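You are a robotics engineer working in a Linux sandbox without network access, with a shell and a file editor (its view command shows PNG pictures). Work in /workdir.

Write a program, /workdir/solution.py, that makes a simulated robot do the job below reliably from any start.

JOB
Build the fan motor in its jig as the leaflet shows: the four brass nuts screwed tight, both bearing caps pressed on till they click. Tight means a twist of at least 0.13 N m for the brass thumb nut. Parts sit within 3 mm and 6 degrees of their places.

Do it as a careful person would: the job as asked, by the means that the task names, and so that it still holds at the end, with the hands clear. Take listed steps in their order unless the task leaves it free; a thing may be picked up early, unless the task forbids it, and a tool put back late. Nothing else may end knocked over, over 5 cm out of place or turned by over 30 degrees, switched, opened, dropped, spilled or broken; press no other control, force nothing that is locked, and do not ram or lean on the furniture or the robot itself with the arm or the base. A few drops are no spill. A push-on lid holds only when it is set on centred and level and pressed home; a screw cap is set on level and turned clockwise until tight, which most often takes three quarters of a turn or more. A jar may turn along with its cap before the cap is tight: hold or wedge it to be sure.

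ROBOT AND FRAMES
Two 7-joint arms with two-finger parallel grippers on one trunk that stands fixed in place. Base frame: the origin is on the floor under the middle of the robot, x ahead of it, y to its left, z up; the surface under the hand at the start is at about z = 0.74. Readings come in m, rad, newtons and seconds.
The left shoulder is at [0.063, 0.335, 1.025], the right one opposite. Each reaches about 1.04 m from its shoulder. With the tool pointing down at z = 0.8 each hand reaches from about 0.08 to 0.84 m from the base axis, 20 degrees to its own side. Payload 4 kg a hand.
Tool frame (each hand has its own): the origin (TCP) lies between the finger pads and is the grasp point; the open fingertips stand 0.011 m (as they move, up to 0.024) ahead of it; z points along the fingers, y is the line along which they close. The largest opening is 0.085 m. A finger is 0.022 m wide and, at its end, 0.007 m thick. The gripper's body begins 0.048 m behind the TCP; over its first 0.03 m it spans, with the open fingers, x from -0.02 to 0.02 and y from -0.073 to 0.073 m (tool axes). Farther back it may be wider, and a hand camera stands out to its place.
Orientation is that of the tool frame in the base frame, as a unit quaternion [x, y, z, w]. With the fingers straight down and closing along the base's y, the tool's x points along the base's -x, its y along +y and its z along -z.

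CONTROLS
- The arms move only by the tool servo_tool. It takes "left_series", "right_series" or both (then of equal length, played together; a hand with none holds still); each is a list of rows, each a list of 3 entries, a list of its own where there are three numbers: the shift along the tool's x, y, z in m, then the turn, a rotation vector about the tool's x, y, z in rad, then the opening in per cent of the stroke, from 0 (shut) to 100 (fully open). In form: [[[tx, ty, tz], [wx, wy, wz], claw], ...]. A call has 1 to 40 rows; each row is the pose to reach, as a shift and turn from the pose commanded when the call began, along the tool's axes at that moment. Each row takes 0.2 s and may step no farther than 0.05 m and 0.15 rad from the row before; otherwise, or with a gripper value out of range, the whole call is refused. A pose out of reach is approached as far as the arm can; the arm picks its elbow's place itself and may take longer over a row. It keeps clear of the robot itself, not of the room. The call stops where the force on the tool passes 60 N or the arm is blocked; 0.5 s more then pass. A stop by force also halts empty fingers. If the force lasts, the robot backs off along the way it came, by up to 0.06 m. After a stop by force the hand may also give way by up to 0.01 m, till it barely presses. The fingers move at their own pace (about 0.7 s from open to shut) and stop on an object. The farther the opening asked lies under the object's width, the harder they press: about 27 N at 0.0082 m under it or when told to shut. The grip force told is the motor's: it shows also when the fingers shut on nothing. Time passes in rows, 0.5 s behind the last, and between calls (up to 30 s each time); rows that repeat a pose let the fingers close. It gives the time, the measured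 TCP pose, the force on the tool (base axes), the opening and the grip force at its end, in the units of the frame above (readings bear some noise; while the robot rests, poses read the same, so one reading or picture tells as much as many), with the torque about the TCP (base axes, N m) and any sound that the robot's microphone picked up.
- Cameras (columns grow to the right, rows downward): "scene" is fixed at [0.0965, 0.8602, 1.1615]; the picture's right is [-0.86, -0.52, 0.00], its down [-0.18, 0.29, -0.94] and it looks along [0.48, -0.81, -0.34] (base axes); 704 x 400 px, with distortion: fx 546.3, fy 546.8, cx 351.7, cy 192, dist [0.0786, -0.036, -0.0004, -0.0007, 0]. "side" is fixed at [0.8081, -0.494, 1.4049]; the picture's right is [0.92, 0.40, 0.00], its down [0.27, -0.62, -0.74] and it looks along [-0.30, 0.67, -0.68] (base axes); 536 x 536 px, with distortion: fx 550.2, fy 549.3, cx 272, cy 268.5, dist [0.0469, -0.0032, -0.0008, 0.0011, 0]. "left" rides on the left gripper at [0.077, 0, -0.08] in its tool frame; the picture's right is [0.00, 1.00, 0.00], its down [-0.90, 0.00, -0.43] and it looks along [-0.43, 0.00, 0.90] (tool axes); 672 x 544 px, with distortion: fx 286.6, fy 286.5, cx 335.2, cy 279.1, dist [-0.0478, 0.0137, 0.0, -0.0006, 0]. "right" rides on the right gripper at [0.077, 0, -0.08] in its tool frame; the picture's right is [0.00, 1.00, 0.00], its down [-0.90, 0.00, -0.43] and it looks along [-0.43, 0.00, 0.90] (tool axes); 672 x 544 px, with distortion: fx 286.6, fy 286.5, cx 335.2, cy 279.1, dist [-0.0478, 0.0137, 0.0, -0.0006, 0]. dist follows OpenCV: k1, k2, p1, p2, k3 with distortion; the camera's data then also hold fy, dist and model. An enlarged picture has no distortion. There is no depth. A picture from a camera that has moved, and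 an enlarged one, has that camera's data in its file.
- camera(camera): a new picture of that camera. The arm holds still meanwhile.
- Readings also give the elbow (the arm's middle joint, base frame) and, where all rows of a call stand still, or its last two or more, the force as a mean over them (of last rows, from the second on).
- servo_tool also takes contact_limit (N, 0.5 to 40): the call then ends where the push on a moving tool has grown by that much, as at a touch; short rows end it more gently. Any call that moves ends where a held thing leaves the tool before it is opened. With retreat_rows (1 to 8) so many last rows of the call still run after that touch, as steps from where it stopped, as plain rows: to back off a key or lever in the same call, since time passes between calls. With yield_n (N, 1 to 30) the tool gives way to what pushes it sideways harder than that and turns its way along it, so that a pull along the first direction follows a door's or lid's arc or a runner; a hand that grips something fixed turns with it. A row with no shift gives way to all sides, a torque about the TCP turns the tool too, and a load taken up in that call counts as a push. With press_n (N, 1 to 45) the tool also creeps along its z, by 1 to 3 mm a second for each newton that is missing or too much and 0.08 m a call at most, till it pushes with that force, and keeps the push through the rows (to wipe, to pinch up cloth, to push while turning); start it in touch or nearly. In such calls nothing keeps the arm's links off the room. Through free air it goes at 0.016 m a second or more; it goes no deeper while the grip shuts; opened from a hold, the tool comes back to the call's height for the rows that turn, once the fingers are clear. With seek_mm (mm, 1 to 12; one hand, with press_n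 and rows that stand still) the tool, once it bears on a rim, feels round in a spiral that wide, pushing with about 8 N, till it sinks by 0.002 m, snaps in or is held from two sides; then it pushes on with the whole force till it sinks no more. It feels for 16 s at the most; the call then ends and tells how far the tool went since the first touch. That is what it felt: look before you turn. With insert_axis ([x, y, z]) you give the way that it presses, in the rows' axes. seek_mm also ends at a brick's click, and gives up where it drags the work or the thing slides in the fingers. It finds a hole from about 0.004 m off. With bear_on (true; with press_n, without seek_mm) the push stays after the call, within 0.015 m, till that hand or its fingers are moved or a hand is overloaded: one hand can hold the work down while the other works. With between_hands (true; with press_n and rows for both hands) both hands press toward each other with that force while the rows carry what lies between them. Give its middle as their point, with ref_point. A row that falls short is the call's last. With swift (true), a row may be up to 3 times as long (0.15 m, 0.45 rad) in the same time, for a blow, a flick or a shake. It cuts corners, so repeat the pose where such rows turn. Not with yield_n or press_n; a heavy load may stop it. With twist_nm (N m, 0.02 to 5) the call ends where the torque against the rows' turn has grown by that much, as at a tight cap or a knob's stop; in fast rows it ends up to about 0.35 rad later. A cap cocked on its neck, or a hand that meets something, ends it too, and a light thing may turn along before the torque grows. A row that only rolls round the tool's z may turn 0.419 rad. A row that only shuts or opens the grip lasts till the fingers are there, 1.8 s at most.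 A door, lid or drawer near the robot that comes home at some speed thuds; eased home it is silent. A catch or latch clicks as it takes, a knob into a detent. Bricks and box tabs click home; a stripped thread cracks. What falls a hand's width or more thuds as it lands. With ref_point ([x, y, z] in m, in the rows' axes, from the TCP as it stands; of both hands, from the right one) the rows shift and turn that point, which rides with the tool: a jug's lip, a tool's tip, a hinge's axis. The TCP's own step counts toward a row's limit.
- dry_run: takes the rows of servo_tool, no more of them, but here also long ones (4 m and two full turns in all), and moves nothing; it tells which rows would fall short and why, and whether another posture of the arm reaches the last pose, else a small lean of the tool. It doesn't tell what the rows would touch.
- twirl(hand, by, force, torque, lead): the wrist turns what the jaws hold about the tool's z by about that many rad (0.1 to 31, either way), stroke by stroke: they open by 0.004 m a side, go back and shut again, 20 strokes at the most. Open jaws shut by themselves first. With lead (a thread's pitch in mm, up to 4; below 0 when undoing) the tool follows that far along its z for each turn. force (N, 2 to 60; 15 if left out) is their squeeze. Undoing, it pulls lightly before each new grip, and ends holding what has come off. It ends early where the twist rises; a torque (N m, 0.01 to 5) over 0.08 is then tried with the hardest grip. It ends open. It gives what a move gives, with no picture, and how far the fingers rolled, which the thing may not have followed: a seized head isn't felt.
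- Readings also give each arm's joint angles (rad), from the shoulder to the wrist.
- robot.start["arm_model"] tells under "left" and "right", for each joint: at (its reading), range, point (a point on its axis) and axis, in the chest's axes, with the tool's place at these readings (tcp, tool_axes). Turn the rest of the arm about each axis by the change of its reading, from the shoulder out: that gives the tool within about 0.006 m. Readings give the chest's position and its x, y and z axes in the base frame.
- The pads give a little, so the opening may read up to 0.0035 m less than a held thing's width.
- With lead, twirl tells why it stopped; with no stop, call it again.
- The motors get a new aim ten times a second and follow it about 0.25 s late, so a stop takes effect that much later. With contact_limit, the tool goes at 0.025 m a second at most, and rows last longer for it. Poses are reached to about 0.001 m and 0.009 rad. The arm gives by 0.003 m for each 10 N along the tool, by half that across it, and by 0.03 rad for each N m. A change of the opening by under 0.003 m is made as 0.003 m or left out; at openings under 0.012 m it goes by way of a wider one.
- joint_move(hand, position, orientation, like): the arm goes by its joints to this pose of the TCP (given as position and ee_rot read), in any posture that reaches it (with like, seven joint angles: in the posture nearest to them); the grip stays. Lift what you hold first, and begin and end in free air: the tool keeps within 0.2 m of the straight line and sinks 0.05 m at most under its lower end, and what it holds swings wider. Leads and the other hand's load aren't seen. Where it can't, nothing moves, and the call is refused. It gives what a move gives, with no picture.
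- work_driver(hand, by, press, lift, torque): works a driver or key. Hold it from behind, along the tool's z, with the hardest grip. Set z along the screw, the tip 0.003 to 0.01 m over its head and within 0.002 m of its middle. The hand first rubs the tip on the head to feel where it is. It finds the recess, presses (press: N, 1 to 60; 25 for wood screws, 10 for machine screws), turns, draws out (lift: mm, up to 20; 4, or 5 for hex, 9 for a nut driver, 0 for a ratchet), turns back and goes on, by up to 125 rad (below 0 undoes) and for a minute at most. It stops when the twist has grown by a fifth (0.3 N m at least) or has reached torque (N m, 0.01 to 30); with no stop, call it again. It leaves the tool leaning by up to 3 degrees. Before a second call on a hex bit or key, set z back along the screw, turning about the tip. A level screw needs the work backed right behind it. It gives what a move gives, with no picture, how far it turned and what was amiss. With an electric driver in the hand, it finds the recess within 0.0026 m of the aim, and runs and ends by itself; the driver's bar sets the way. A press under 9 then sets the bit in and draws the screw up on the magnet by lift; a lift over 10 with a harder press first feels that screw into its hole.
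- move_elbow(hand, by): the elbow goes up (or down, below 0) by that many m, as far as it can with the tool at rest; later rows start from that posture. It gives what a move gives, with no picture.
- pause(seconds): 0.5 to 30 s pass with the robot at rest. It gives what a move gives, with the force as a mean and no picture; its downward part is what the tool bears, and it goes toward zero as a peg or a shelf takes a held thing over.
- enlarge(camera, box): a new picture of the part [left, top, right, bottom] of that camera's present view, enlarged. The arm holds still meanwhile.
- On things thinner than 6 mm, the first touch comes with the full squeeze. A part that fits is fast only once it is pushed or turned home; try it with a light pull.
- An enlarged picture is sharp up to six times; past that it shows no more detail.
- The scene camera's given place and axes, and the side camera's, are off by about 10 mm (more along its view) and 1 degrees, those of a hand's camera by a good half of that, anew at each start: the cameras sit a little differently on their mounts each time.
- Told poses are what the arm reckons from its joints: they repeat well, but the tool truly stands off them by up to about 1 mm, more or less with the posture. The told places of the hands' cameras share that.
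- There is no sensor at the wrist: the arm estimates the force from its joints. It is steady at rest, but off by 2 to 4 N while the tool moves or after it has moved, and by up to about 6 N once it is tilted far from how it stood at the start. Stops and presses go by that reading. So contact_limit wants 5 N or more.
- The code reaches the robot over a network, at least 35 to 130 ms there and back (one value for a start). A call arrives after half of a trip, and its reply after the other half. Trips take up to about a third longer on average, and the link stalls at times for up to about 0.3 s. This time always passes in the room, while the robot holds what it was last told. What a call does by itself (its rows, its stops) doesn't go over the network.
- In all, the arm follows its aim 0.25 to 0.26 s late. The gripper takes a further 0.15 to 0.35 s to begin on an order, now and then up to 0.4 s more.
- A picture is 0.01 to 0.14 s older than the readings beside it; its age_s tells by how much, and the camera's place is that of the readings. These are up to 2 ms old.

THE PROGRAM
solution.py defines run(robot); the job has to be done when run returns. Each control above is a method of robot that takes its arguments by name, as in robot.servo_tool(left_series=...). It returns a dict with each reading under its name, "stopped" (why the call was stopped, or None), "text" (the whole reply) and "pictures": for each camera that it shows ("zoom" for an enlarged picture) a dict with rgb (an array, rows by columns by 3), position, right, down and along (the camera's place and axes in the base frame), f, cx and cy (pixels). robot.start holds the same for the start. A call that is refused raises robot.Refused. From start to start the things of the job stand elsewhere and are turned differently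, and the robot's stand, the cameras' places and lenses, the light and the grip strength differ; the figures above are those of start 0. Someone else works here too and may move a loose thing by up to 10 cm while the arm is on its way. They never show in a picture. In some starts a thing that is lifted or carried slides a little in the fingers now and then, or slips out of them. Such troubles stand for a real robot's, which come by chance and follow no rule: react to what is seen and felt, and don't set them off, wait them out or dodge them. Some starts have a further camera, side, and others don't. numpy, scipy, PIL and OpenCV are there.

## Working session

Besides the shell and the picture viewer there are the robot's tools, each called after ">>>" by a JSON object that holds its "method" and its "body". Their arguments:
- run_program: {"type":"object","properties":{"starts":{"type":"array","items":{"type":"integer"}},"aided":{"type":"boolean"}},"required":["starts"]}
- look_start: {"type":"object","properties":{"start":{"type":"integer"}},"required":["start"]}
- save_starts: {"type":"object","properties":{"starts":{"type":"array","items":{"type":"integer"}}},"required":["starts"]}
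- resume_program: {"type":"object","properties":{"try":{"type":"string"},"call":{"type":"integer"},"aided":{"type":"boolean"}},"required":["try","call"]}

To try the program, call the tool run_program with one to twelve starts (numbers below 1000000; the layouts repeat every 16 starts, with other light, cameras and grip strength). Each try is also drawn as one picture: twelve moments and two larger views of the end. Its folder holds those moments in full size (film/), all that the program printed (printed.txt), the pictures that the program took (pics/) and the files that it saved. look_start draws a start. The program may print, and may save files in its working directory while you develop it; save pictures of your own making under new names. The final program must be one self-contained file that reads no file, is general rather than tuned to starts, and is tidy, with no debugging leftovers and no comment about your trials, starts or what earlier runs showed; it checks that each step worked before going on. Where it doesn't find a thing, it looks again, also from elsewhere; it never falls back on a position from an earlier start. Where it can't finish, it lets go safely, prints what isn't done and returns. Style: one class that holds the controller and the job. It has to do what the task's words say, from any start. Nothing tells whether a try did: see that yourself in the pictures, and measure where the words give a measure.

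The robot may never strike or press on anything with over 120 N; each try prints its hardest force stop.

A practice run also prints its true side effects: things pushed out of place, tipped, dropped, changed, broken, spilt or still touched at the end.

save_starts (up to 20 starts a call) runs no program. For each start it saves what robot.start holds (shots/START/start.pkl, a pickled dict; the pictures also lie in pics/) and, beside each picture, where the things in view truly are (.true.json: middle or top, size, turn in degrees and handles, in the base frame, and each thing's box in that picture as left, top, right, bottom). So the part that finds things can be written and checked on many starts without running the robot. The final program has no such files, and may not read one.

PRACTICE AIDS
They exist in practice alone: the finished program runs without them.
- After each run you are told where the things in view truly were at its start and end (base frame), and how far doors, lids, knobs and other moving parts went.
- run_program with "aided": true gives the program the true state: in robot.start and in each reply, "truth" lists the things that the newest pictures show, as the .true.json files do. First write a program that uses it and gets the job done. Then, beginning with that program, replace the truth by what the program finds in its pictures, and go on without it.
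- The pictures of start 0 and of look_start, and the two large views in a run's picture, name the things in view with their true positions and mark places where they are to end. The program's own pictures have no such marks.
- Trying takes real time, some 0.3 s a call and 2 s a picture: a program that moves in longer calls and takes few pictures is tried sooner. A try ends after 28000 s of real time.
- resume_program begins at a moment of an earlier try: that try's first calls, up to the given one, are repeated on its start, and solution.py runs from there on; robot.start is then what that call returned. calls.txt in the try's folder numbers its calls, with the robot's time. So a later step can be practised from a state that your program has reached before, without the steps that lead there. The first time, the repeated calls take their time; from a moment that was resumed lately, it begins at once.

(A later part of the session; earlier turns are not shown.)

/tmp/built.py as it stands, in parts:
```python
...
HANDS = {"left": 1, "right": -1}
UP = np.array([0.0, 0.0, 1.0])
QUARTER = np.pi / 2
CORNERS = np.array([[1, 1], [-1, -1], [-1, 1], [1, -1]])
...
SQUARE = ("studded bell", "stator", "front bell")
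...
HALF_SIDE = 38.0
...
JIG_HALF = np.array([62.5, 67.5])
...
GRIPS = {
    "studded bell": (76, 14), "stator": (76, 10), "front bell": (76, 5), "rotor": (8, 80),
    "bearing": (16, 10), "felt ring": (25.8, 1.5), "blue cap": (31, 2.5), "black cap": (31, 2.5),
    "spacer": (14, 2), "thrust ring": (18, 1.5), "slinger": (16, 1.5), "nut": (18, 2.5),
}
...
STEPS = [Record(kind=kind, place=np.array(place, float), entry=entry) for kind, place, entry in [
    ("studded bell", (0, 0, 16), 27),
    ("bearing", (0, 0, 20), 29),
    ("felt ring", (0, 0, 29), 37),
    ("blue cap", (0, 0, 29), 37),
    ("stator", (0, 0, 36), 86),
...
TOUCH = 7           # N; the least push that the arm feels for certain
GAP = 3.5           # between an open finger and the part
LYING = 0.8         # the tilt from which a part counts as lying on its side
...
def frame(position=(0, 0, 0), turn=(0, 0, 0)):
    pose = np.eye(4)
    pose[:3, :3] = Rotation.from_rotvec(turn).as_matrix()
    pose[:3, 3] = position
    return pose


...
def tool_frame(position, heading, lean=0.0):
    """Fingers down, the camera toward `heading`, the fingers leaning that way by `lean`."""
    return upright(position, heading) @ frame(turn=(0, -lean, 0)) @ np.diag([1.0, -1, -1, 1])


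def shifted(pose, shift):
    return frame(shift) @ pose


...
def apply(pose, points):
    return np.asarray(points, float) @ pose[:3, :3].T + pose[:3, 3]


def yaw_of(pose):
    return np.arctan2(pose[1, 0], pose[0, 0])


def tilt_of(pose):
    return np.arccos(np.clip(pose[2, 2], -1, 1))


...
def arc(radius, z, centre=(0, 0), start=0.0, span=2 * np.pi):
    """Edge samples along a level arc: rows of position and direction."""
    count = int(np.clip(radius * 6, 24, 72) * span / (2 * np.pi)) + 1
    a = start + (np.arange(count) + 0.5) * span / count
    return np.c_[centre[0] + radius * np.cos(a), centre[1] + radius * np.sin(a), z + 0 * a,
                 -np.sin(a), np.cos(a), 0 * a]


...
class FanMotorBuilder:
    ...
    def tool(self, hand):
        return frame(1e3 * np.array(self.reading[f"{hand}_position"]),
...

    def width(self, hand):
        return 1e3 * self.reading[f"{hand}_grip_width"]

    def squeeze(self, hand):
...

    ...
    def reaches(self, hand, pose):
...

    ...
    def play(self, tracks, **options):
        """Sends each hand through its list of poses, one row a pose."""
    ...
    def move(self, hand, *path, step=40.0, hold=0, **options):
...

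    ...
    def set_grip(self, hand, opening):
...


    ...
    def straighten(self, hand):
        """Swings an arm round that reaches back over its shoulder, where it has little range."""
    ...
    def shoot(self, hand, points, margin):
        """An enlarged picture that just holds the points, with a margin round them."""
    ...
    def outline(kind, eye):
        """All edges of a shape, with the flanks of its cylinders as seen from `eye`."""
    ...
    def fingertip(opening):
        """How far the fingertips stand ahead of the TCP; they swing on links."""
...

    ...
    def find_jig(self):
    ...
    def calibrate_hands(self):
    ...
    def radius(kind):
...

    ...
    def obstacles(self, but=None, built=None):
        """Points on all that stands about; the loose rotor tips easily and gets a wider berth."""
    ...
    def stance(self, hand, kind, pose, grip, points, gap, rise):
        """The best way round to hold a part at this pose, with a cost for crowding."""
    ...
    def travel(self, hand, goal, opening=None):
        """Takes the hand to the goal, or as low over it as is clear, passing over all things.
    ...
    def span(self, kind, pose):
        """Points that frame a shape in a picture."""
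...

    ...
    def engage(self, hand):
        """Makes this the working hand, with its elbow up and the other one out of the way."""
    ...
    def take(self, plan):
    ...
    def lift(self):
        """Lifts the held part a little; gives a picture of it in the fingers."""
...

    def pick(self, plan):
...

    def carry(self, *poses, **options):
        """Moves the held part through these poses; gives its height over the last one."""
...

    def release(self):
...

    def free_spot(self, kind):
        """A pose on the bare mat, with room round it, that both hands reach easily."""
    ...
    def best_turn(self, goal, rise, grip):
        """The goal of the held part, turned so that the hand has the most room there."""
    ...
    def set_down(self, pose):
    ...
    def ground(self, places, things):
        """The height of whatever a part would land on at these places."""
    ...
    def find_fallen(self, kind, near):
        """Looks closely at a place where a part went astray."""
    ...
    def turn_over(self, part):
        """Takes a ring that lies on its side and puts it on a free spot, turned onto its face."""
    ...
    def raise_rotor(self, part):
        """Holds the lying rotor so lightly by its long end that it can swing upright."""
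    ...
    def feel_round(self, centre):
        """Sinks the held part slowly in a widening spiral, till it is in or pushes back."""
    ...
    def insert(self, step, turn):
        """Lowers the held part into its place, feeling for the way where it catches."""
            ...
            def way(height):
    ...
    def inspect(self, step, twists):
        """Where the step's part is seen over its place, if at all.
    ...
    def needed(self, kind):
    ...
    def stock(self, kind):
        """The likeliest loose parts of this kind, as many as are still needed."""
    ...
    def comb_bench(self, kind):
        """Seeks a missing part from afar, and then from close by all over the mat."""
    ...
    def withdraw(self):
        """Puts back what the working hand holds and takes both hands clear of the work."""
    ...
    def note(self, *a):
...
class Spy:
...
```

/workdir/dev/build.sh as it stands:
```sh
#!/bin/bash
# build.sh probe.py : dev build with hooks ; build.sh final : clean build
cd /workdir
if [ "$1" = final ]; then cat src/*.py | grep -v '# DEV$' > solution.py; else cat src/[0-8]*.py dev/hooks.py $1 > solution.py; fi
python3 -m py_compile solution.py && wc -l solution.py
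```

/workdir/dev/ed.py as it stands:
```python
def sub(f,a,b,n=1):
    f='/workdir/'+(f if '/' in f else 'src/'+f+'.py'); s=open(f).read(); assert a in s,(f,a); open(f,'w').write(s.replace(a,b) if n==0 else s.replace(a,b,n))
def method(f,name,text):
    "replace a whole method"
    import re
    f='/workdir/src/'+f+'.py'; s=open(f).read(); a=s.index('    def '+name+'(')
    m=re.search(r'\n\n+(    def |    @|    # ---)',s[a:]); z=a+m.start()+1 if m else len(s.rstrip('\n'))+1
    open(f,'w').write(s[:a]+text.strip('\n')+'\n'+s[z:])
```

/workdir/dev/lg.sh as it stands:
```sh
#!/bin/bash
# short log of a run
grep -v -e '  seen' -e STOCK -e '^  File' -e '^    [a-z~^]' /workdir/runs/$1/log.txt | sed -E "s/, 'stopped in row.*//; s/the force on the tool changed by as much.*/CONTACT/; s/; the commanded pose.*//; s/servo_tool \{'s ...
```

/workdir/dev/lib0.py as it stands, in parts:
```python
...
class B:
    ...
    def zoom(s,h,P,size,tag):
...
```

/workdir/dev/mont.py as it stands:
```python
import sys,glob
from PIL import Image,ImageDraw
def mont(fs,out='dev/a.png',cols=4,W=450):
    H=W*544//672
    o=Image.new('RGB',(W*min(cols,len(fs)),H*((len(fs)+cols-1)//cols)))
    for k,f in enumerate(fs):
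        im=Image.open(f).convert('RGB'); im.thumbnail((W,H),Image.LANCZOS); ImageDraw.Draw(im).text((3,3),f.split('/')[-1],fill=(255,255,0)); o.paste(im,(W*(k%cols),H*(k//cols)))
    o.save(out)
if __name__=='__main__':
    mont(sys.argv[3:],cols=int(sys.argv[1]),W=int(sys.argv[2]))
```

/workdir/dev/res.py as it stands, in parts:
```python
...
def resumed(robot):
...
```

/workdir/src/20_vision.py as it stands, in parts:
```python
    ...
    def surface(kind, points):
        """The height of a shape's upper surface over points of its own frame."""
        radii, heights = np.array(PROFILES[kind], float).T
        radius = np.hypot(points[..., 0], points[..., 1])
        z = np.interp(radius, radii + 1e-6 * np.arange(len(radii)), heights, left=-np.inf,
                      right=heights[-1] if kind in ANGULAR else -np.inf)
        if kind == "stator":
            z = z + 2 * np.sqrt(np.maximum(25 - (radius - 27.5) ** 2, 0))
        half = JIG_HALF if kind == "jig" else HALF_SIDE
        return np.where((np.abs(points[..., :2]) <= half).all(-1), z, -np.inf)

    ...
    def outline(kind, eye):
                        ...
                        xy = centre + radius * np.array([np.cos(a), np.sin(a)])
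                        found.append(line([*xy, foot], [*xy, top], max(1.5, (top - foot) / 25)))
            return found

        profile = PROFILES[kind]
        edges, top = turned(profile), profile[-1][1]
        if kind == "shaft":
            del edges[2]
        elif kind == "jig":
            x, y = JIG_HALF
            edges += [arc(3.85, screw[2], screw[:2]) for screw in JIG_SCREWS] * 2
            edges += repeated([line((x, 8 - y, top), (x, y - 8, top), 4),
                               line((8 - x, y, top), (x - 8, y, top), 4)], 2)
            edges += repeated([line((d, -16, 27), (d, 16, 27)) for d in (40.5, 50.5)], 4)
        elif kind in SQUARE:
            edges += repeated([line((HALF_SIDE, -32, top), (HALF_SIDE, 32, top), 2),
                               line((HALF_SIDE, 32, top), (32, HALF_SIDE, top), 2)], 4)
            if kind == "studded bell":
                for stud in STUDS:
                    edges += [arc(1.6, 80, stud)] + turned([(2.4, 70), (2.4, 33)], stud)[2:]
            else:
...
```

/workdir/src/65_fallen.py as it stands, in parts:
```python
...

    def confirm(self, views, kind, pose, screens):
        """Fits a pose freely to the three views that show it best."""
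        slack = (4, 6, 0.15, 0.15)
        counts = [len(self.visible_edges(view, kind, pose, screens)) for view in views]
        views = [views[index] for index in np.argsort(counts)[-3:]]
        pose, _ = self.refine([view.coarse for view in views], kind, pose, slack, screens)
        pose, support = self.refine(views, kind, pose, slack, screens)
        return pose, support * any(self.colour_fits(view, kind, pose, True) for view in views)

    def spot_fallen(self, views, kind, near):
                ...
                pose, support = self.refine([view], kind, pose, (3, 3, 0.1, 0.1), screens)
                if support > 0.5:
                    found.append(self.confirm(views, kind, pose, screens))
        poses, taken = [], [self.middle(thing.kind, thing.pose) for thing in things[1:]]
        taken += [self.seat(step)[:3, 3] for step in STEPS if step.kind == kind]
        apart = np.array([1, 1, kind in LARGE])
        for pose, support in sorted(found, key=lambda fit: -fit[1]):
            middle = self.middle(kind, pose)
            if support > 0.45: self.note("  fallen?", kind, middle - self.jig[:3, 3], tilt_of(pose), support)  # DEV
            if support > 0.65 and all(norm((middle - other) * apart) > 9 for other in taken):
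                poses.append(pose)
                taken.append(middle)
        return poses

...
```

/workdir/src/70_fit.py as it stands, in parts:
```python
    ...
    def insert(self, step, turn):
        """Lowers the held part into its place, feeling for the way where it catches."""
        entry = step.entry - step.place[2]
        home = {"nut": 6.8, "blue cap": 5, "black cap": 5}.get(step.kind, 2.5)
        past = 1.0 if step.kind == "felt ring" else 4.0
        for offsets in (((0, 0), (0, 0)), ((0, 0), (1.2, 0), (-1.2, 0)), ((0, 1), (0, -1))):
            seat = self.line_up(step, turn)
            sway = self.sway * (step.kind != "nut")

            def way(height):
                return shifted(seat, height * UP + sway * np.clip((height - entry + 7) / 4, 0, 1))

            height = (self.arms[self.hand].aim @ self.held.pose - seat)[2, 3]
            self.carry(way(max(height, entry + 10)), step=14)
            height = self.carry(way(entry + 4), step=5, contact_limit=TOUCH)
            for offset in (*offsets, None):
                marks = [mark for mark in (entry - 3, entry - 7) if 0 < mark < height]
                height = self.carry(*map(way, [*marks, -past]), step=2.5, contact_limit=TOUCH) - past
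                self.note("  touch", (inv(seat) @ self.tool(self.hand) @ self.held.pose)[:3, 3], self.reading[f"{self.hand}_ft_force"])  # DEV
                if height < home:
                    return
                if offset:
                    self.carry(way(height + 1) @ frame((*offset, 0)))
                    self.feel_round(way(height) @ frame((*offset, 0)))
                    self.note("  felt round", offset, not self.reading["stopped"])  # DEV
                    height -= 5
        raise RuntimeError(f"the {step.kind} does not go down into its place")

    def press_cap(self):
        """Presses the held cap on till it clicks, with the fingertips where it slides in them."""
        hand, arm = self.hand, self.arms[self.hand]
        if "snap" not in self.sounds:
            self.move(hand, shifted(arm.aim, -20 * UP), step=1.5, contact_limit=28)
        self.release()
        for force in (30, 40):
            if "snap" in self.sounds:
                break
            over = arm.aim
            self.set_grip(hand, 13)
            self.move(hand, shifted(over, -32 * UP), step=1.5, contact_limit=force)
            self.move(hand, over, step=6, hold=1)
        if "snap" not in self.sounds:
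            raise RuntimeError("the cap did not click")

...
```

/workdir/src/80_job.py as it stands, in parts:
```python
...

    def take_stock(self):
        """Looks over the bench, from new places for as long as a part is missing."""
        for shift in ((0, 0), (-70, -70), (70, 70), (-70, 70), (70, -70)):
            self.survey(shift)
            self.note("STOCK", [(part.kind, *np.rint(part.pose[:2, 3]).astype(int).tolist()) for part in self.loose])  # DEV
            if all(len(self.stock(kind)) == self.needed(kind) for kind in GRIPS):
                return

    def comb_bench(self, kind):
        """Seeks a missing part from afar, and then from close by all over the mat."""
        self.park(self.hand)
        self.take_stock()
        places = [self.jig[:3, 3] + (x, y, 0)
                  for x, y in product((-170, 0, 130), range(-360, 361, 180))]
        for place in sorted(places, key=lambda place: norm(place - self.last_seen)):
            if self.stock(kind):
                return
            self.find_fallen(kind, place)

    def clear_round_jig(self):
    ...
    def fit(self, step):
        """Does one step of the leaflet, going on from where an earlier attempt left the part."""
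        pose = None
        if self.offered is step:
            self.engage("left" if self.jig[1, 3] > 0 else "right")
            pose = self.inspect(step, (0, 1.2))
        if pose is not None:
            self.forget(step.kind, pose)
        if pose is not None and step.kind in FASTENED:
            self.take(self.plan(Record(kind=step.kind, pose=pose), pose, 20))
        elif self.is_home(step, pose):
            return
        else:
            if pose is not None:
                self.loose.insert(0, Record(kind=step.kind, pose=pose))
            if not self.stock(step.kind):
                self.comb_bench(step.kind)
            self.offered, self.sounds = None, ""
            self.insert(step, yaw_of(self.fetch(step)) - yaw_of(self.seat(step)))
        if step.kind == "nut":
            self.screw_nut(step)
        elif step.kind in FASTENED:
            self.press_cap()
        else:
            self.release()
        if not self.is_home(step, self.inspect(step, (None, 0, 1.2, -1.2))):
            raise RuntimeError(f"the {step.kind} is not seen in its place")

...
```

```bash
cd /workdir; cut -c1-250 runs/023_start26/log.txt; ls runs/023_start26/pics | tail; python3 dev/mont.py 3 600 runs/023_start26/pics/*zoom.png
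```

```text
244#2 before [([0.364, 0.028, 0.744], 0), ([0.531, -0.021, 0.777], 21)]
250#5 tamp [0.0, 0.37, 1.44] [-0.7, 0.3, 4.3]
250#7 down [([0.364, 0.028, 0.744], 0), ([0.531, -0.021, 0.777], 20)]
252#10 after [([0.364, 0.028, 0.744], 0), ([0.531, -0.022, 0.777], 21)]
156_zoom.json
156_zoom.png
157_zoom.json
157_zoom.png
162_zoom.json
162_zoom.png
166_zoom.json
166_zoom.png
```

View /workdir/dev/a.png

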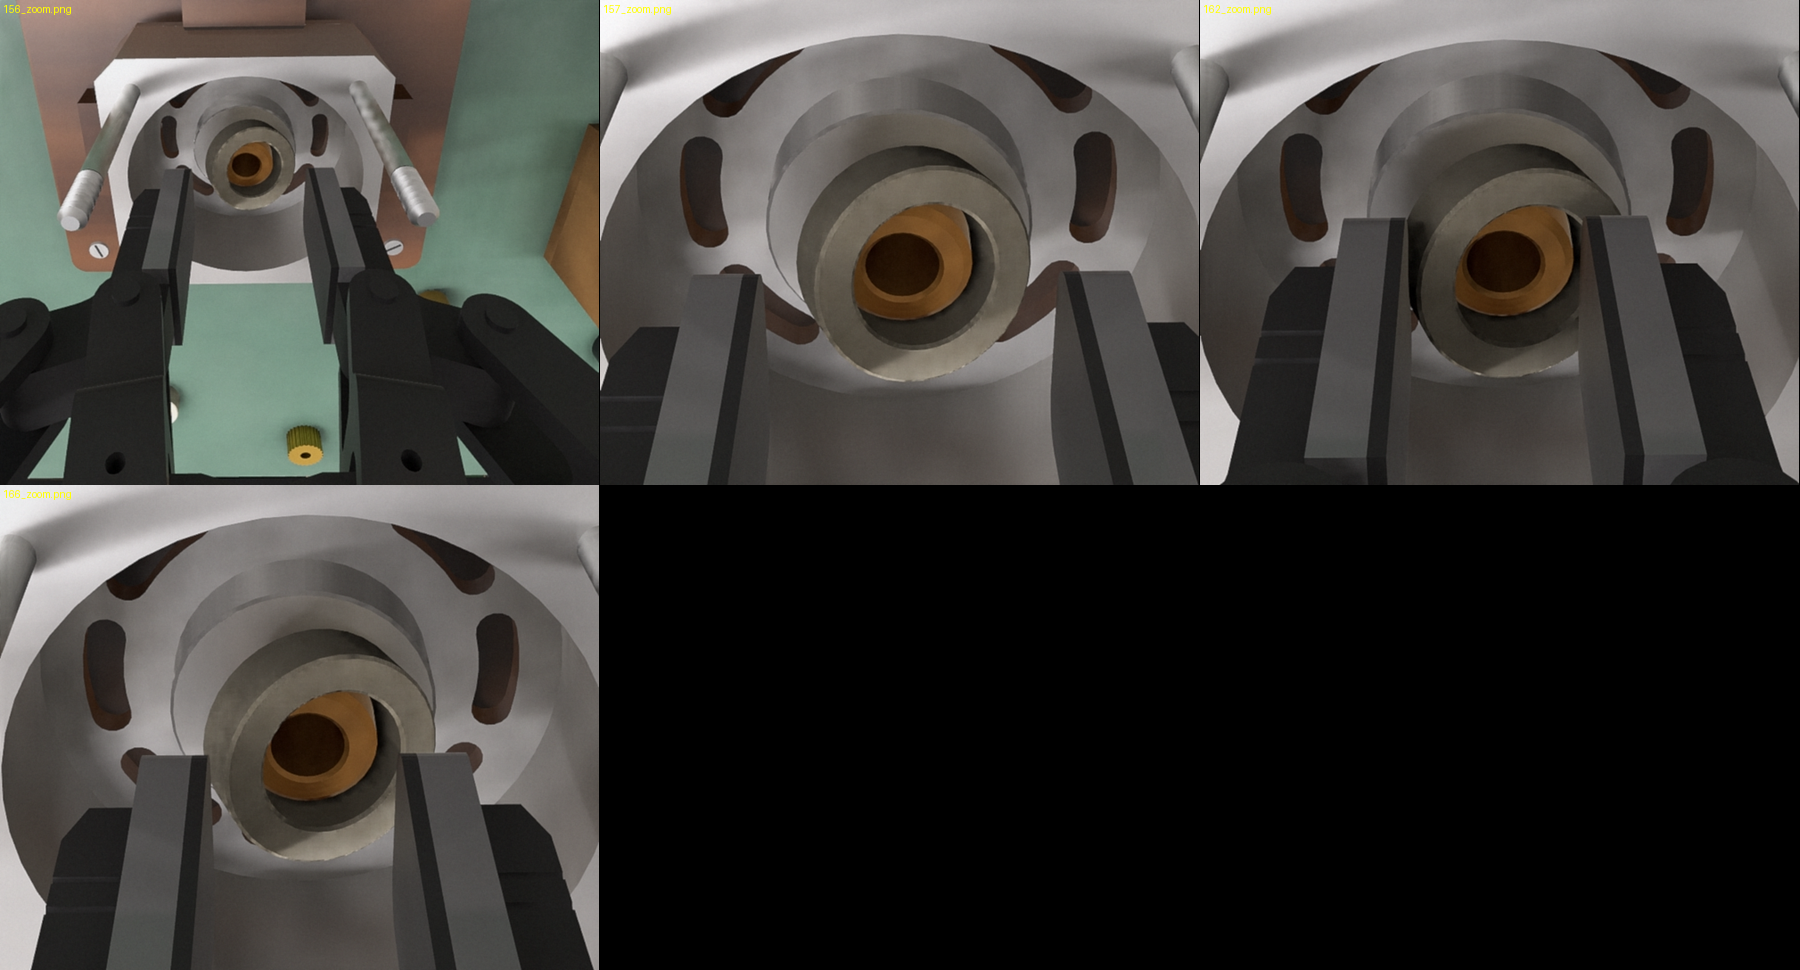

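```bash
cd /workdir; cat > dev/p6.py <<'E'
def tru(b,name):
    r=b.robot.pause(seconds=0.5)
    return [(t['centre'],t['tilt']) for t in r['truth'] if name in t['name'] and t['centre'][2]>.75]
def snap(b,step,tag):
    b.shoot(b.hand,b.span(step.kind,b.seat(step)),15); b.note(tag,tru(b,'felt'),b.width(b.hand),b.squeeze(b.hand))
def run(robot):
    b=resumed(robot); step=STEPS[b.done]; hand=b.hand; arm=b.arms[hand]
    try:
        seat=b.seat(step,yaw_of(arm.aim@b.held.pose)-yaw_of(b.seat(step))); held=b.held
        for off in [(0,1.0),(0,-1.0),(1.2,0),(-1.2,0)]:
            c=seat@frame((*off,8))
            b.carry(shifted(c,12*UP),step=14); b.carry(shifted(c,2*UP),step=5,hold=1)
            snap(b,step,'over %s'%(off,))
            b.feel_round(c); b.note('rel',(inv(seat)@b.tool(hand)@held.pose)[:3,3])
            snap(b,step,'in')
            b.carry(seat@frame((0,0,4)),seat@frame((0,0,14)),step=2.5)
            snap(b,step,'out')
    except Exception: b.note(traceback.format_exc())
E
python3 dev/res.py 022_start26 124 dev/p6.py
```

```text
1657 solution.py
```

>>> {"method": "resume_program", "body": {"try": "022_start26", "call": 124, "aided": true}}

```text
start 26: the program ran to its end; ended at 292 s after 40 calls; force stops 0; side effects: mo felt1 is still touched; picture: runs/024_start26/film.png
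truly, at the start (base frame, m): studded end bell middle [0.628, 0.123, 0.78], turned 99.0 degrees; front end bell middle [0.607, -0.173, 0.756], turned -63.0 degrees; sleeve bearing middle [0.405, -0.059, 0.748], turned -81.0 degrees; felt oil ring middle [0.364, 0.028, 0.744], turned -40.0 degrees; sleeve bearing middle [0.431, -0.103, 0.748], turned 53.0 degrees; felt oil ring middle [0.339, -0.202, 0.744], turned 118.0 degrees; wound stator middle [0.371, 0.216, 0.758], turned -91.0 degrees; motor rotor middle [0.612, -0.027, 0.799], turned -57.0 degrees; nylon spacer middle [0.521, 0.095, 0.745], turned -168.0 degrees; thrust ring middle [0.418, 0.043, 0.744], turned 117.0 degrees; oil slinger middle [0.503, 0.145, 0.744], turned 171.0 degrees; blue bearing cap middle [0.641, 0.261, 0.745], turned 155.0 degrees; black bearing cap middle [0.402, -0.201, 0.745], turned 111.0 degrees; brass thumb nut middle [0.331, -0.05, 0.745], turned -143.0 degrees; brass thumb nut middle [0.333, -0.114, 0.745], turned 132.0 degrees; brass thumb nut middle [0.353, -0.297, 0.745], turned 180.0 degrees
truly, at the end (base frame, m): studded end bell middle [0.529, -0.02, 0.796], turned 90.0 degrees; front end bell middle [0.607, -0.173, 0.756], turned -63.0 degrees; sleeve bearing middle [0.53, -0.02, 0.768], turned -119.0 degrees; felt oil ring middle [0.364, 0.028, 0.744], turned -40.0 degrees; sleeve bearing middle [0.431, -0.103, 0.748], turned 53.0 degrees; felt oil ring middle [0.53, -0.02, 0.787], turned 102.0 degrees; wound stator middle [0.371, 0.216, 0.758], turned -91.0 degrees; motor rotor middle [0.612, -0.027, 0.799], turned -57.0 degrees; nylon spacer middle [0.521, 0.095, 0.745], turned -168.0 degrees; thrust ring middle [0.418, 0.043, 0.744], turned 117.0 degrees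; oil slinger middle [0.503, 0.145, 0.744], turned 171.0 degrees; blue bearing cap middle [0.641, 0.261, 0.745], turned 155.0 degrees; black bearing cap middle [0.402, -0.201, 0.745], turned 111.0 degrees; brass thumb nut middle [0.331, -0.05, 0.745], turned -143.0 degrees; brass thumb nut middle [0.333, -0.114, 0.745], turned 132.0 degrees; brass thumb nut middle [0.353, -0.297, 0.745], turned 180.0 degrees
```

```bash
cd /workdir; cat > dev/last.sh <<'E'
#!/bin/bash
# last.sh N cols W : log of the newest run and its last N zoom pictures
cd /workdir; r=$(ls -d runs/* | tail -1); dev/lg.sh ${r#runs/} ${4:-200}
[ "${1:-0}" -gt 0 ] && python3 dev/mont.py ${2:-3} ${3:-500} $(ls $r/pics/*zoom.png | sort -V | tail -$1)
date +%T
E
chmod +x dev/last.sh; dev/last.sh 12 3 400
```

```text
238#4 over (0, 1.0) [([0.531, -0.02, 0.784], 0)] 24.1 1.8
246#5 rel [0.52, 0.88, 3.47]
246#7 in [([0.531, -0.02, 0.777], 6)] 24.1 1.5
248#10 out [([0.531, -0.02, 0.788], 6)] 24.1 1.8
252#14 over (0, -1.0) [([0.531, -0.021, 0.784], 6)] 24.1 1.0
260#15 rel [0.51, -0.67, 3.27]
260#17 in [([0.531, -0.021, 0.777], 8)] 24.1 1.0
262#20 out [([0.53, -0.02, 0.788], 8)] 24.1 1.5
266#24 over (1.2, 0) [([0.532, -0.02, 0.784], 8)] 24.1 1.9
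274#25 rel [0.92, 0.13, 3.37]
274#27 in [([0.531, -0.02, 0.778], 16)] 24.1 1.3
277#30 out [([0.53, -0.021, 0.788], 16)] 24.1 1.8
280#34 over (-1.2, 0) [([0.529, -0.02, 0.784], 16)] 24.1 1.1
288#35 rel [-0.88, 0.78, 3.17]
288#37 in [([0.529, -0.02, 0.777], 1)] 24.1 1.9
290#40 out [([0.53, -0.02, 0.787], 1)] 24.1 1.0
15:19:32
```

View /workdir/dev/a.png

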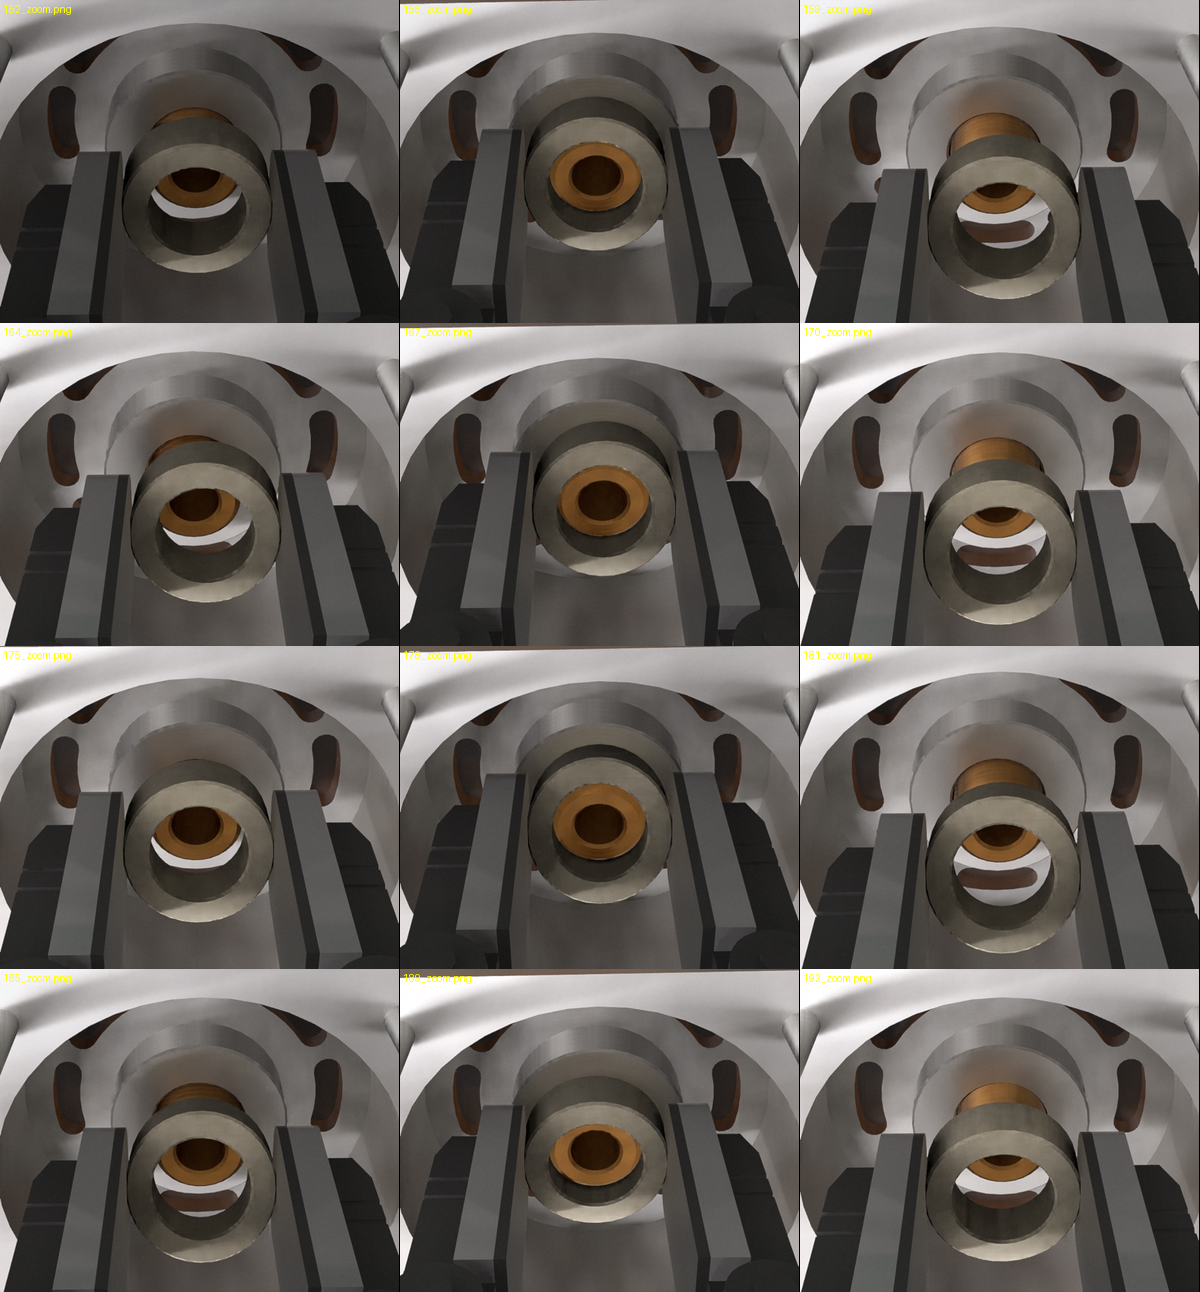

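```bash
cd /workdir; cat > dev/p5.py <<'E'
def tru(b,name):
    r=b.robot.pause(seconds=0.5)
    return [(t['centre'],t['tilt']) for t in r['truth'] if name in t['name'] and t['centre'][2]>.75]
def snap(b,step,tag):
    b.shoot(b.hand,b.span(step.kind,b.seat(step)),15); b.note(tag,tru(b,'felt'),b.width(b.hand),b.squeeze(b.hand))
def run(robot):
    b=resumed(robot); step=STEPS[b.done]; hand=b.hand; arm=b.arms[hand]
    try:
        snap(b,step,'before')
        seat=b.seat(step)
        pose=tool_frame(seat[:3,3]+5.5*UP,yaw_of(arm.aim))@frame((0,0,-b.fingertip(26)))
        b.move(hand,pose,step=3,contact_limit=TOUCH); b.set_grip(hand,26)
        snap(b,step,'closed')
        a=np.linspace(0,4*np.pi,24)
        b.play({hand:[pose@frame((2*np.sin(t/4)*np.cos(t),2*np.sin(t/4)*np.sin(t),0)) for t in a]})
        snap(b,step,'stirred')
        b.release()
        snap(b,step,'after')
    except Exception: b.note(traceback.format_exc())
E
python3 dev/res.py 022_start26 130 dev/p5.py
```

```text
1658 solution.py
```

>>> {"method": "resume_program", "body": {"try": "022_start26", "call": 130, "aided": true}}

```text
start 26: the program ran to its end; ended at 260 s after 13 calls; force stops 0; side effects: none; picture: runs/025_start26/film.png
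truly, at the start (base frame, m): studded end bell middle [0.628, 0.123, 0.78], turned 99.0 degrees; front end bell middle [0.607, -0.173, 0.756], turned -63.0 degrees; sleeve bearing middle [0.405, -0.059, 0.748], turned -81.0 degrees; felt oil ring middle [0.364, 0.028, 0.744], turned -40.0 degrees; sleeve bearing middle [0.431, -0.103, 0.748], turned 53.0 degrees; felt oil ring middle [0.339, -0.202, 0.744], turned 118.0 degrees; wound stator middle [0.371, 0.216, 0.758], turned -91.0 degrees; motor rotor middle [0.612, -0.027, 0.799], turned -57.0 degrees; nylon spacer middle [0.521, 0.095, 0.745], turned -168.0 degrees; thrust ring middle [0.418, 0.043, 0.744], turned 117.0 degrees; oil slinger middle [0.503, 0.145, 0.744], turned 171.0 degrees; blue bearing cap middle [0.641, 0.261, 0.745], turned 155.0 degrees; black bearing cap middle [0.402, -0.201, 0.745], turned 111.0 degrees; brass thumb nut middle [0.331, -0.05, 0.745], turned -143.0 degrees; brass thumb nut middle [0.333, -0.114, 0.745], turned 132.0 degrees; brass thumb nut middle [0.353, -0.297, 0.745], turned 180.0 degrees
truly, at the end (base frame, m): studded end bell middle [0.531, -0.019, 0.796], turned 90.0 degrees; front end bell middle [0.607, -0.173, 0.756], turned -63.0 degrees; sleeve bearing middle [0.53, -0.019, 0.768], turned -98.0 degrees; felt oil ring middle [0.364, 0.028, 0.744], turned -40.0 degrees; sleeve bearing middle [0.431, -0.103, 0.748], turned 53.0 degrees; felt oil ring middle [0.53, -0.019, 0.773], turned 106.0 degrees; wound stator middle [0.371, 0.216, 0.758], turned -91.0 degrees; motor rotor middle [0.612, -0.027, 0.799], turned -57.0 degrees; nylon spacer middle [0.521, 0.095, 0.745], turned -168.0 degrees; thrust ring middle [0.418, 0.043, 0.744], turned 117.0 degrees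; oil slinger middle [0.503, 0.145, 0.744], turned 171.0 degrees; blue bearing cap middle [0.641, 0.261, 0.745], turned 155.0 degrees; black bearing cap middle [0.402, -0.201, 0.745], turned 111.0 degrees; brass thumb nut middle [0.331, -0.05, 0.745], turned -143.0 degrees; brass thumb nut middle [0.333, -0.114, 0.745], turned 132.0 degrees; brass thumb nut middle [0.353, -0.297, 0.745], turned 180.0 degrees
```

```bash
cd /workdir; dev/last.sh 4 4 400
```

```text
244#2 before [([0.531, -0.021, 0.777], 21)] 30.0 0.0
249#6 closed [([0.531, -0.02, 0.777], 20)] 26.0 0.3
255#9 stirred [([0.53, -0.019, 0.773], 0)] 26.0 0.0
259#13 after [([0.53, -0.019, 0.773], 0)] 32.0 0.0
15:20:54
```

View /workdir/dev/a.png

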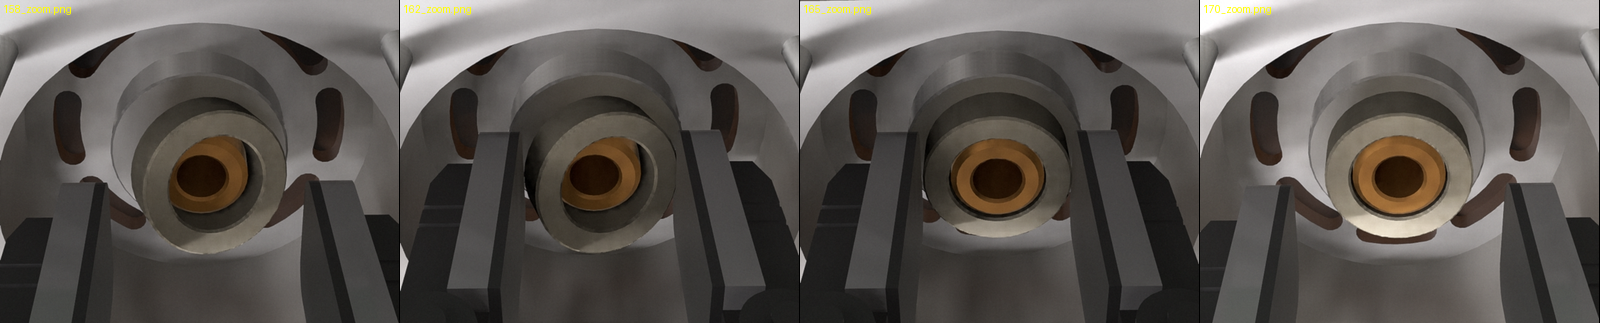

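```bash
cd /workdir; cat > /tmp/e.py <<'E'
import sys; sys.path.insert(0,'/workdir/dev')
from ed import *
sub('20_vision','''        half = JIG_HALF if kind == "jig" else HALF_SIDE
''','''        if kind == "jig":
            near, far = np.moveaxis(np.sort(np.abs(points[..., :2])), -1, 0)
            z = z + 11 * (near < 18) * (abs(far - 45.5) < 5)
        half = JIG_HALF if kind == "jig" else HALF_SIDE
''')
sub('65_fallen','''    def confirm(self, views, kind, pose, screens):
''','''    def rests(self, kind, pose, things):
        """Whether a part at this pose would neither float nor stick in something."""
        points = apply(pose, self.outline(kind, np.array([1e3, 0, 0]))[:, :3])
        if kind in SQUARE:
            points = apply(pose, np.c_[HALF_SIDE * CORNERS, np.zeros(4)])
        return -2.5 < (points[:, 2] - self.ground(points, things)).min() < 12

    def confirm(self, views, kind, pose, screens):
''')
sub('65_fallen','''tilt_of(pose), support)  # DEV
            if support > 0.65 and all(norm((middle - other) * apart) > 9 for other in taken):
''','''tilt_of(pose), support, self.rests(kind, pose, things))  # DEV
            if (support > 0.62 and self.rests(kind, pose, things)
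                    and all(norm((middle - other) * apart) > 9 for other in taken)):
''')
sub('70_fit','''            height = self.carry(way(entry + 4), step=5, contact_limit=TOUCH)
''','''            height = self.carry(way(entry + 4), step=5, contact_limit=TOUCH)
            if soft:
                self.feel_round(shifted(seat, (self.height(step.kind) + 0.5) * UP))
                height = 4
''')
sub('70_fit','''        past = 1.0 if step.kind == "felt ring" else 4.0
''','''        soft = step.kind == "felt ring"
        past = 1.0 if soft else 4.0
''')
sub('70_fit','''            if soft:
                self.feel_round(shifted(seat, (self.height(step.kind) + 0.5) * UP))
''','''            if soft:    # it would cock on the bearing without being felt
                self.carry(way(10), step=5, contact_limit=TOUCH)
                self.feel_round(way(8.5))
''')
sub('70_fit','''    def press_cap(self):
''','''    def jog(self, step):
        """Circles round a felt ring that may sit cocked, the fingers just open, till it drops."""
        pose = shifted(self.seat(step), 4 * UP)
        plan = self.plan(Record(kind=step.kind, pose=pose), pose, 20)
        self.engage(plan.hand)
        for turn in (0, QUARTER, -QUARTER):
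            tool = shifted(self.seat(step, yaw_of(plan.pose) - yaw_of(pose) + turn), 4 * UP) @ plan.grip
            if self.reaches(plan.hand, tool):
                self.travel(plan.hand, shifted(tool, 20 * UP), plan.width + 2 * GAP)
                self.move(plan.hand, tool, step=5, contact_limit=TOUCH)
                self.set_grip(plan.hand, plan.width + 0.2)
                self.play({plan.hand: [shifted(tool, 2 * np.sin(a / 4) * np.r_[np.cos(a), np.sin(a), 0])
                                       for a in np.linspace(0, 4 * np.pi, 24)]})
                self.release()

    def press_cap(self):
''')
sub('80_job','''    def take_stock(self):
''','''    def missing(self, kind):
        return len(self.stock(kind)) < self.needed(kind)

    def take_stock(self):
''')
sub('80_job','''            if all(len(self.stock(kind)) == self.needed(kind) for kind in GRIPS):
''','''            if not any(map(self.missing, GRIPS)):
''')
sub('80_job','''            if self.stock(kind):
                return
            self.find_fallen(kind, place)
''','''            if self.missing(kind):
                self.find_fallen(kind, place)
''')
sub('80_job','''            self.engage("left" if self.jig[1, 3] > 0 else "right")
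            pose = self.inspect(step, (0, 1.2))
''','''            self.engage("left" if self.jig[1, 3] > 0 else "right")
            if step.kind == "felt ring":
                self.jog(step)
            pose = self.inspect(step, (0, 1.2))
''')
sub('80_job','''            if not self.stock(step.kind):
                self.comb_bench(step.kind)
            self.offered, self.sounds = None, ""
''','''            if self.missing(step.kind):
                self.comb_bench(step.kind)
            self.sounds = ""
''')
E
python3 /tmp/e.py; python3 dev/moved.py runs/022_* runs/016_* 2>/dev/null | cut -c1-200 | head -50
```

```text
runs/022_start17

runs/022_start18

runs/022_start22
  #92 step2 felt oil ring at [-143.   20.    4.] tilt 0 from []
runs/022_start26

runs/022_start27
  #111 step4 wound stator at [ 96. 221.  19.] tilt 0 from [[37.0, 257.0]]
runs/022_start29
  #77 step2 felt oil ring at [  -8. -248.    3.] tilt 0 from [[-94.0, 39.0], [-83.0, -293.0]]
  DROP #185 spacer in travel tcp-jig [-4. 89. 89.]
  #185 step6 nylon spacer at [-10. 142.   4.] tilt 0 from [[-2.0, 269.0], [-2.0, 268.0]]
runs/022_start30
  #283 step2 wound stator at [-20. 138.  18.] tilt 0 from [[-70.0, 151.0]]
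runs/022_start35

runs/022_start39
  #205 step1 sleeve bearing at [-177.   28.    8.] tilt 0 from []
runs/022_start40
  DROP #130 stator in lift tcp-jig [-19. 225.  44.]
runs/016_start17
  #85 step2 felt oil ring at [-119.  -19.    3.] tilt 0 from []
runs/016_start18
  DROP #531 slinger in travel tcp-jig [-20.  32. 160.]
  #531 step16 oil slinger at [-44. 126.   7.] tilt 91 from [[-89.0, 218.0]]
  #532 step16 oil slinger at [-85. 180.   7.] tilt 90 from [[-89.0, 218.0], [-44.0, 126.0]]
runs/016_start20
  #58 step1 sleeve bearing at [-146.   25.   10.] tilt 2 from [[-145.0, -10.0], [24.0, 246.0]]
  #59 step1 sleeve bearing at [-147.   44.    9.] tilt 0 from []
  #60 step1 sleeve bearing at [-149.   82.    9.] tilt 0 from []
runs/016_start21
  DROP #190 front bell in travel tcp-jig [  67. -106.  111.]
runs/016_start22
  DROP #374 nut in travel tcp-jig [-130. -290.   52.]
  #491 step14 felt oil ring at [ 84. 129.   4.] tilt 1 from []
runs/016_start25

runs/016_start27
  DROP #207 nut in travel tcp-jig [  1. -44. 157.]
  #207 step9 brass thumb nut at [-14. -76.   6.] tilt 0 from []
runs/016_start28

runs/016_start29

runs/016_start30
  #132 step3 blue bearing cap at [-179.   21.    4.] tilt 0 from []
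  #194 step3 blue bearing cap at [-179.    4.    6.] tilt 7 from []
runs/016_start31
```

```bash
cd /workdir; cat > dev/plib.py <<'E'
NAMES={'bearing':'sleeve bearing','blue cap':'blue bearing','black cap':'black bearing','felt ring':'felt','studded bell':'studded','front bell':'front end'}
def tru(b,kind,near=None):
    r=b.robot.pause(seconds=0.5)
    return [(np.rint(1e3*np.array(t['centre'])).tolist(),t['tilt'],t['yaw']) for t in r.get('truth',[]) if NAMES.get(kind,kind) in t['name'] and (near is None or norm(1e3*np.array(t['centre'][:2])-near[:2])<70)]
def lay(b,kind,spot):
    part=b.stock(kind)[0]; best=None
    for part in b.stock(kind):
      for hand in HANDS:
        grip=b.grip(kind,0.7); s=b.stance(hand,kind,part.pose,grip,b.obstacles(part),GAP,50)
        if best is None or s.cost<best.cost: best=Record(cost=s.cost,part=part,hand=hand,lean=.7,grip=grip,width=GRIPS[kind][0],pose=getattr(s,'pose',None),room=getattr(s,'room',0))
    b.take(best); b.lift(); held=b.held; tip=b.fingertip(best.width); tool=tool_frame((0,0,0),0,-0.7)
    rims=np.vstack([arc(b.radius(kind),z) for z in (0,b.height(kind))])
    points=apply(tool,np.r_[apply(held.pose,rims[:,:3]),[(11,0,tip),(-11,0,tip)]]); foot=np.r_[points[:-2,:2].mean(0),points[:,2].min()-1]
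    s=b.best_turn(spot,30,shifted(tool,-foot)); b.set_down(s@shifted(tool,-foot)@held.pose); b.loose.pop(0)
    b.note('LAID',kind,tru(b,kind,spot[:3,3]))
def topple(b,spot,tilt=0.25):
    plan=b.plan(b.stock('rotor')[0],spot,40); b.pick(plan)
    b.travel(b.hand,shifted(plan.goal,15*UP)@inv(b.held.pose))
    b.carry(shifted(plan.goal,8*UP)@frame(turn=(0,tilt,0)),step=5); b.release(); b.robot.pause(seconds=3)
    b.note('TOPPLED',tru(b,'rotor'))
def setup(robot):
    robot=Spy(robot); b=robot.b=FanMotorBuilder(robot)
    for hand in HANDS: b.straighten(hand)
    b.find_jig(); b.calibrate_hands(); b.take_stock(); return b
E
cat dev/plib.py > /tmp/p.py; cat >> /tmp/p.py <<'E'
def run(robot):
    b=setup(robot)
    for kind in ['bearing','slinger','nut','spacer','thrust ring','rotor']:
        try:
            spot=b.free_spot('stator')
            if kind=='rotor': topple(b,spot)
            else: lay(b,kind,spot)
            b.find_fallen(kind,spot[:3,3]+(20,10,0))
            part=[p for p in b.stock(kind) if tilt_of(p.pose)>LYING][0]
            if kind=='rotor':
                b.raise_rotor(part); b.note('RAISED',tru(b,kind),tilt_of(b.tool(b.hand)@b.held.pose))
                b.set_down(b.best_turn(b.free_spot('rotor'),30,inv(b.held.pose)))
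            else: b.turn_over(part)
            b.note('RESULT',kind,tru(b,kind,b.last_seen))
        except Exception:
            b.note('FAIL',traceback.format_exc(),tru(b,kind))
            with suppress(Exception): b.withdraw()
E
cp /tmp/p.py dev/p7.py; dev/build.sh dev/p7.py
```

```text
1707 solution.py
```

>>> {"method": "run_program", "body": {"starts": [39,26], "aided": true}}

```text
start 39: the program ran to its end; ended at 493 s after 208 calls; force stops 0; side effects: none; picture: runs/026_start39/film.png
truly, at the start (base frame, m): studded end bell middle [0.744, 0.1, 0.78], turned -103.0 degrees; front end bell middle [0.749, -0.363, 0.756], turned -156.0 degrees; sleeve bearing middle [0.76, -0.02, 0.748], turned 105.0 degrees; felt oil ring middle [0.674, -0.028, 0.744], turned -132.0 degrees; sleeve bearing middle [0.584, -0.151, 0.748], turned -28.0 degrees; felt oil ring middle [0.924, -0.354, 0.744], turned 160.0 degrees; wound stator middle [0.533, 0.025, 0.758], turned -159.0 degrees; motor rotor middle [0.509, -0.371, 0.799], turned -141.0 degrees; nylon spacer middle [0.817, 0.198, 0.745], turned -57.0 degrees; thrust ring middle [0.615, 0.059, 0.744], turned 26.0 degrees; oil slinger middle [0.674, 0.032, 0.744], turned 91.0 degrees; blue bearing cap middle [0.509, 0.191, 0.745], turned 65.0 degrees; black bearing cap middle [0.544, -0.224, 0.745], turned 93.0 degrees; brass thumb nut middle [0.608, -0.191, 0.745], turned 46.0 degrees; brass thumb nut middle [0.583, -0.104, 0.745], turned 143.0 degrees; brass thumb nut middle [0.715, -0.203, 0.745], turned 178.0 degrees
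truly, at the end (base frame, m): studded end bell middle [0.744, 0.1, 0.78], turned -103.0 degrees; front end bell middle [0.749, -0.363, 0.756], turned -156.0 degrees; sleeve bearing middle [0.585, -0.042, 0.748], turned 62.0 degrees; felt oil ring middle [0.674, -0.028, 0.744], turned -132.0 degrees; sleeve bearing middle [0.584, -0.151, 0.748], turned -28.0 degrees; felt oil ring middle [0.924, -0.354, 0.744], turned 160.0 degrees; wound stator middle [0.533, 0.025, 0.758], turned -159.0 degrees; motor rotor middle [0.65, 0.206, 0.76], turned 12.0 degrees; nylon spacer middle [0.702, 0.026, 0.747], turned -81.0 degrees; thrust ring middle [0.853, 0.338, 0.749], turned -137.0 degrees; oil slinger middle [0.447, -0.093, 0.744], turned 168.0 degrees; blue bearing cap middle [0.509, 0.191, 0.745], turned 65.0 degrees; black bearing cap middle [0.544, -0.224, 0.745], turned 93.0 degrees; brass thumb nut middle [0.608, -0.191, 0.745], turned 46.0 degrees; brass thumb nut middle [0.451, -0.116, 0.745], turned -104.0 degrees; brass thumb nut middle [0.715, -0.203, 0.745], turned 178.0 degrees

start 26: the program ran to its end; ended at 640 s after 280 calls; force stops 0; side effects: none; picture: runs/026_start26/film.png
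truly, at the start (base frame, m): studded end bell middle [0.628, 0.123, 0.78], turned 99.0 degrees; front end bell middle [0.607, -0.173, 0.756], turned -63.0 degrees; sleeve bearing middle [0.405, -0.059, 0.748], turned -81.0 degrees; felt oil ring middle [0.364, 0.028, 0.744], turned -40.0 degrees; sleeve bearing middle [0.431, -0.103, 0.748], turned 53.0 degrees; felt oil ring middle [0.339, -0.202, 0.744], turned 118.0 degrees; wound stator middle [0.371, 0.216, 0.758], turned -91.0 degrees; motor rotor middle [0.612, -0.027, 0.799], turned -57.0 degrees; nylon spacer middle [0.521, 0.095, 0.745], turned -168.0 degrees; thrust ring middle [0.418, 0.043, 0.744], turned 117.0 degrees; oil slinger middle [0.503, 0.145, 0.744], turned 171.0 degrees; blue bearing cap middle [0.641, 0.261, 0.745], turned 155.0 degrees; black bearing cap middle [0.402, -0.201, 0.745], turned 111.0 degrees; brass thumb nut middle [0.331, -0.05, 0.745], turned -143.0 degrees; brass thumb nut middle [0.333, -0.114, 0.745], turned 132.0 degrees; brass thumb nut middle [0.353, -0.297, 0.745], turned 180.0 degrees
truly, at the end (base frame, m): studded end bell middle [0.628, 0.123, 0.78], turned 99.0 degrees; front end bell middle [0.607, -0.173, 0.756], turned -63.0 degrees; sleeve bearing middle [0.405, -0.059, 0.748], turned -81.0 degrees; felt oil ring middle [0.364, 0.028, 0.744], turned -40.0 degrees; sleeve bearing middle [0.441, 0.112, 0.748], turned 62.0 degrees; felt oil ring middle [0.339, -0.202, 0.744], turned 118.0 degrees; wound stator middle [0.371, 0.216, 0.758], turned -91.0 degrees; motor rotor middle [0.481, 0.289, 0.762], turned -99.0 degrees; nylon spacer middle [0.555, 0.234, 0.745], turned -73.0 degrees; thrust ring middle [0.509, 0.334, 0.749], turned 81.0 degrees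; oil slinger middle [0.531, 0.227, 0.748], turned -105.0 degrees; blue bearing cap middle [0.641, 0.261, 0.745], turned 155.0 degrees; black bearing cap middle [0.402, -0.201, 0.745], turned 111.0 degrees; brass thumb nut middle [0.331, -0.05, 0.745], turned -143.0 degrees; brass thumb nut middle [0.333, -0.114, 0.745], turned 132.0 degrees; brass thumb nut middle [0.5, 0.159, 0.745], turned -122.0 degrees
```

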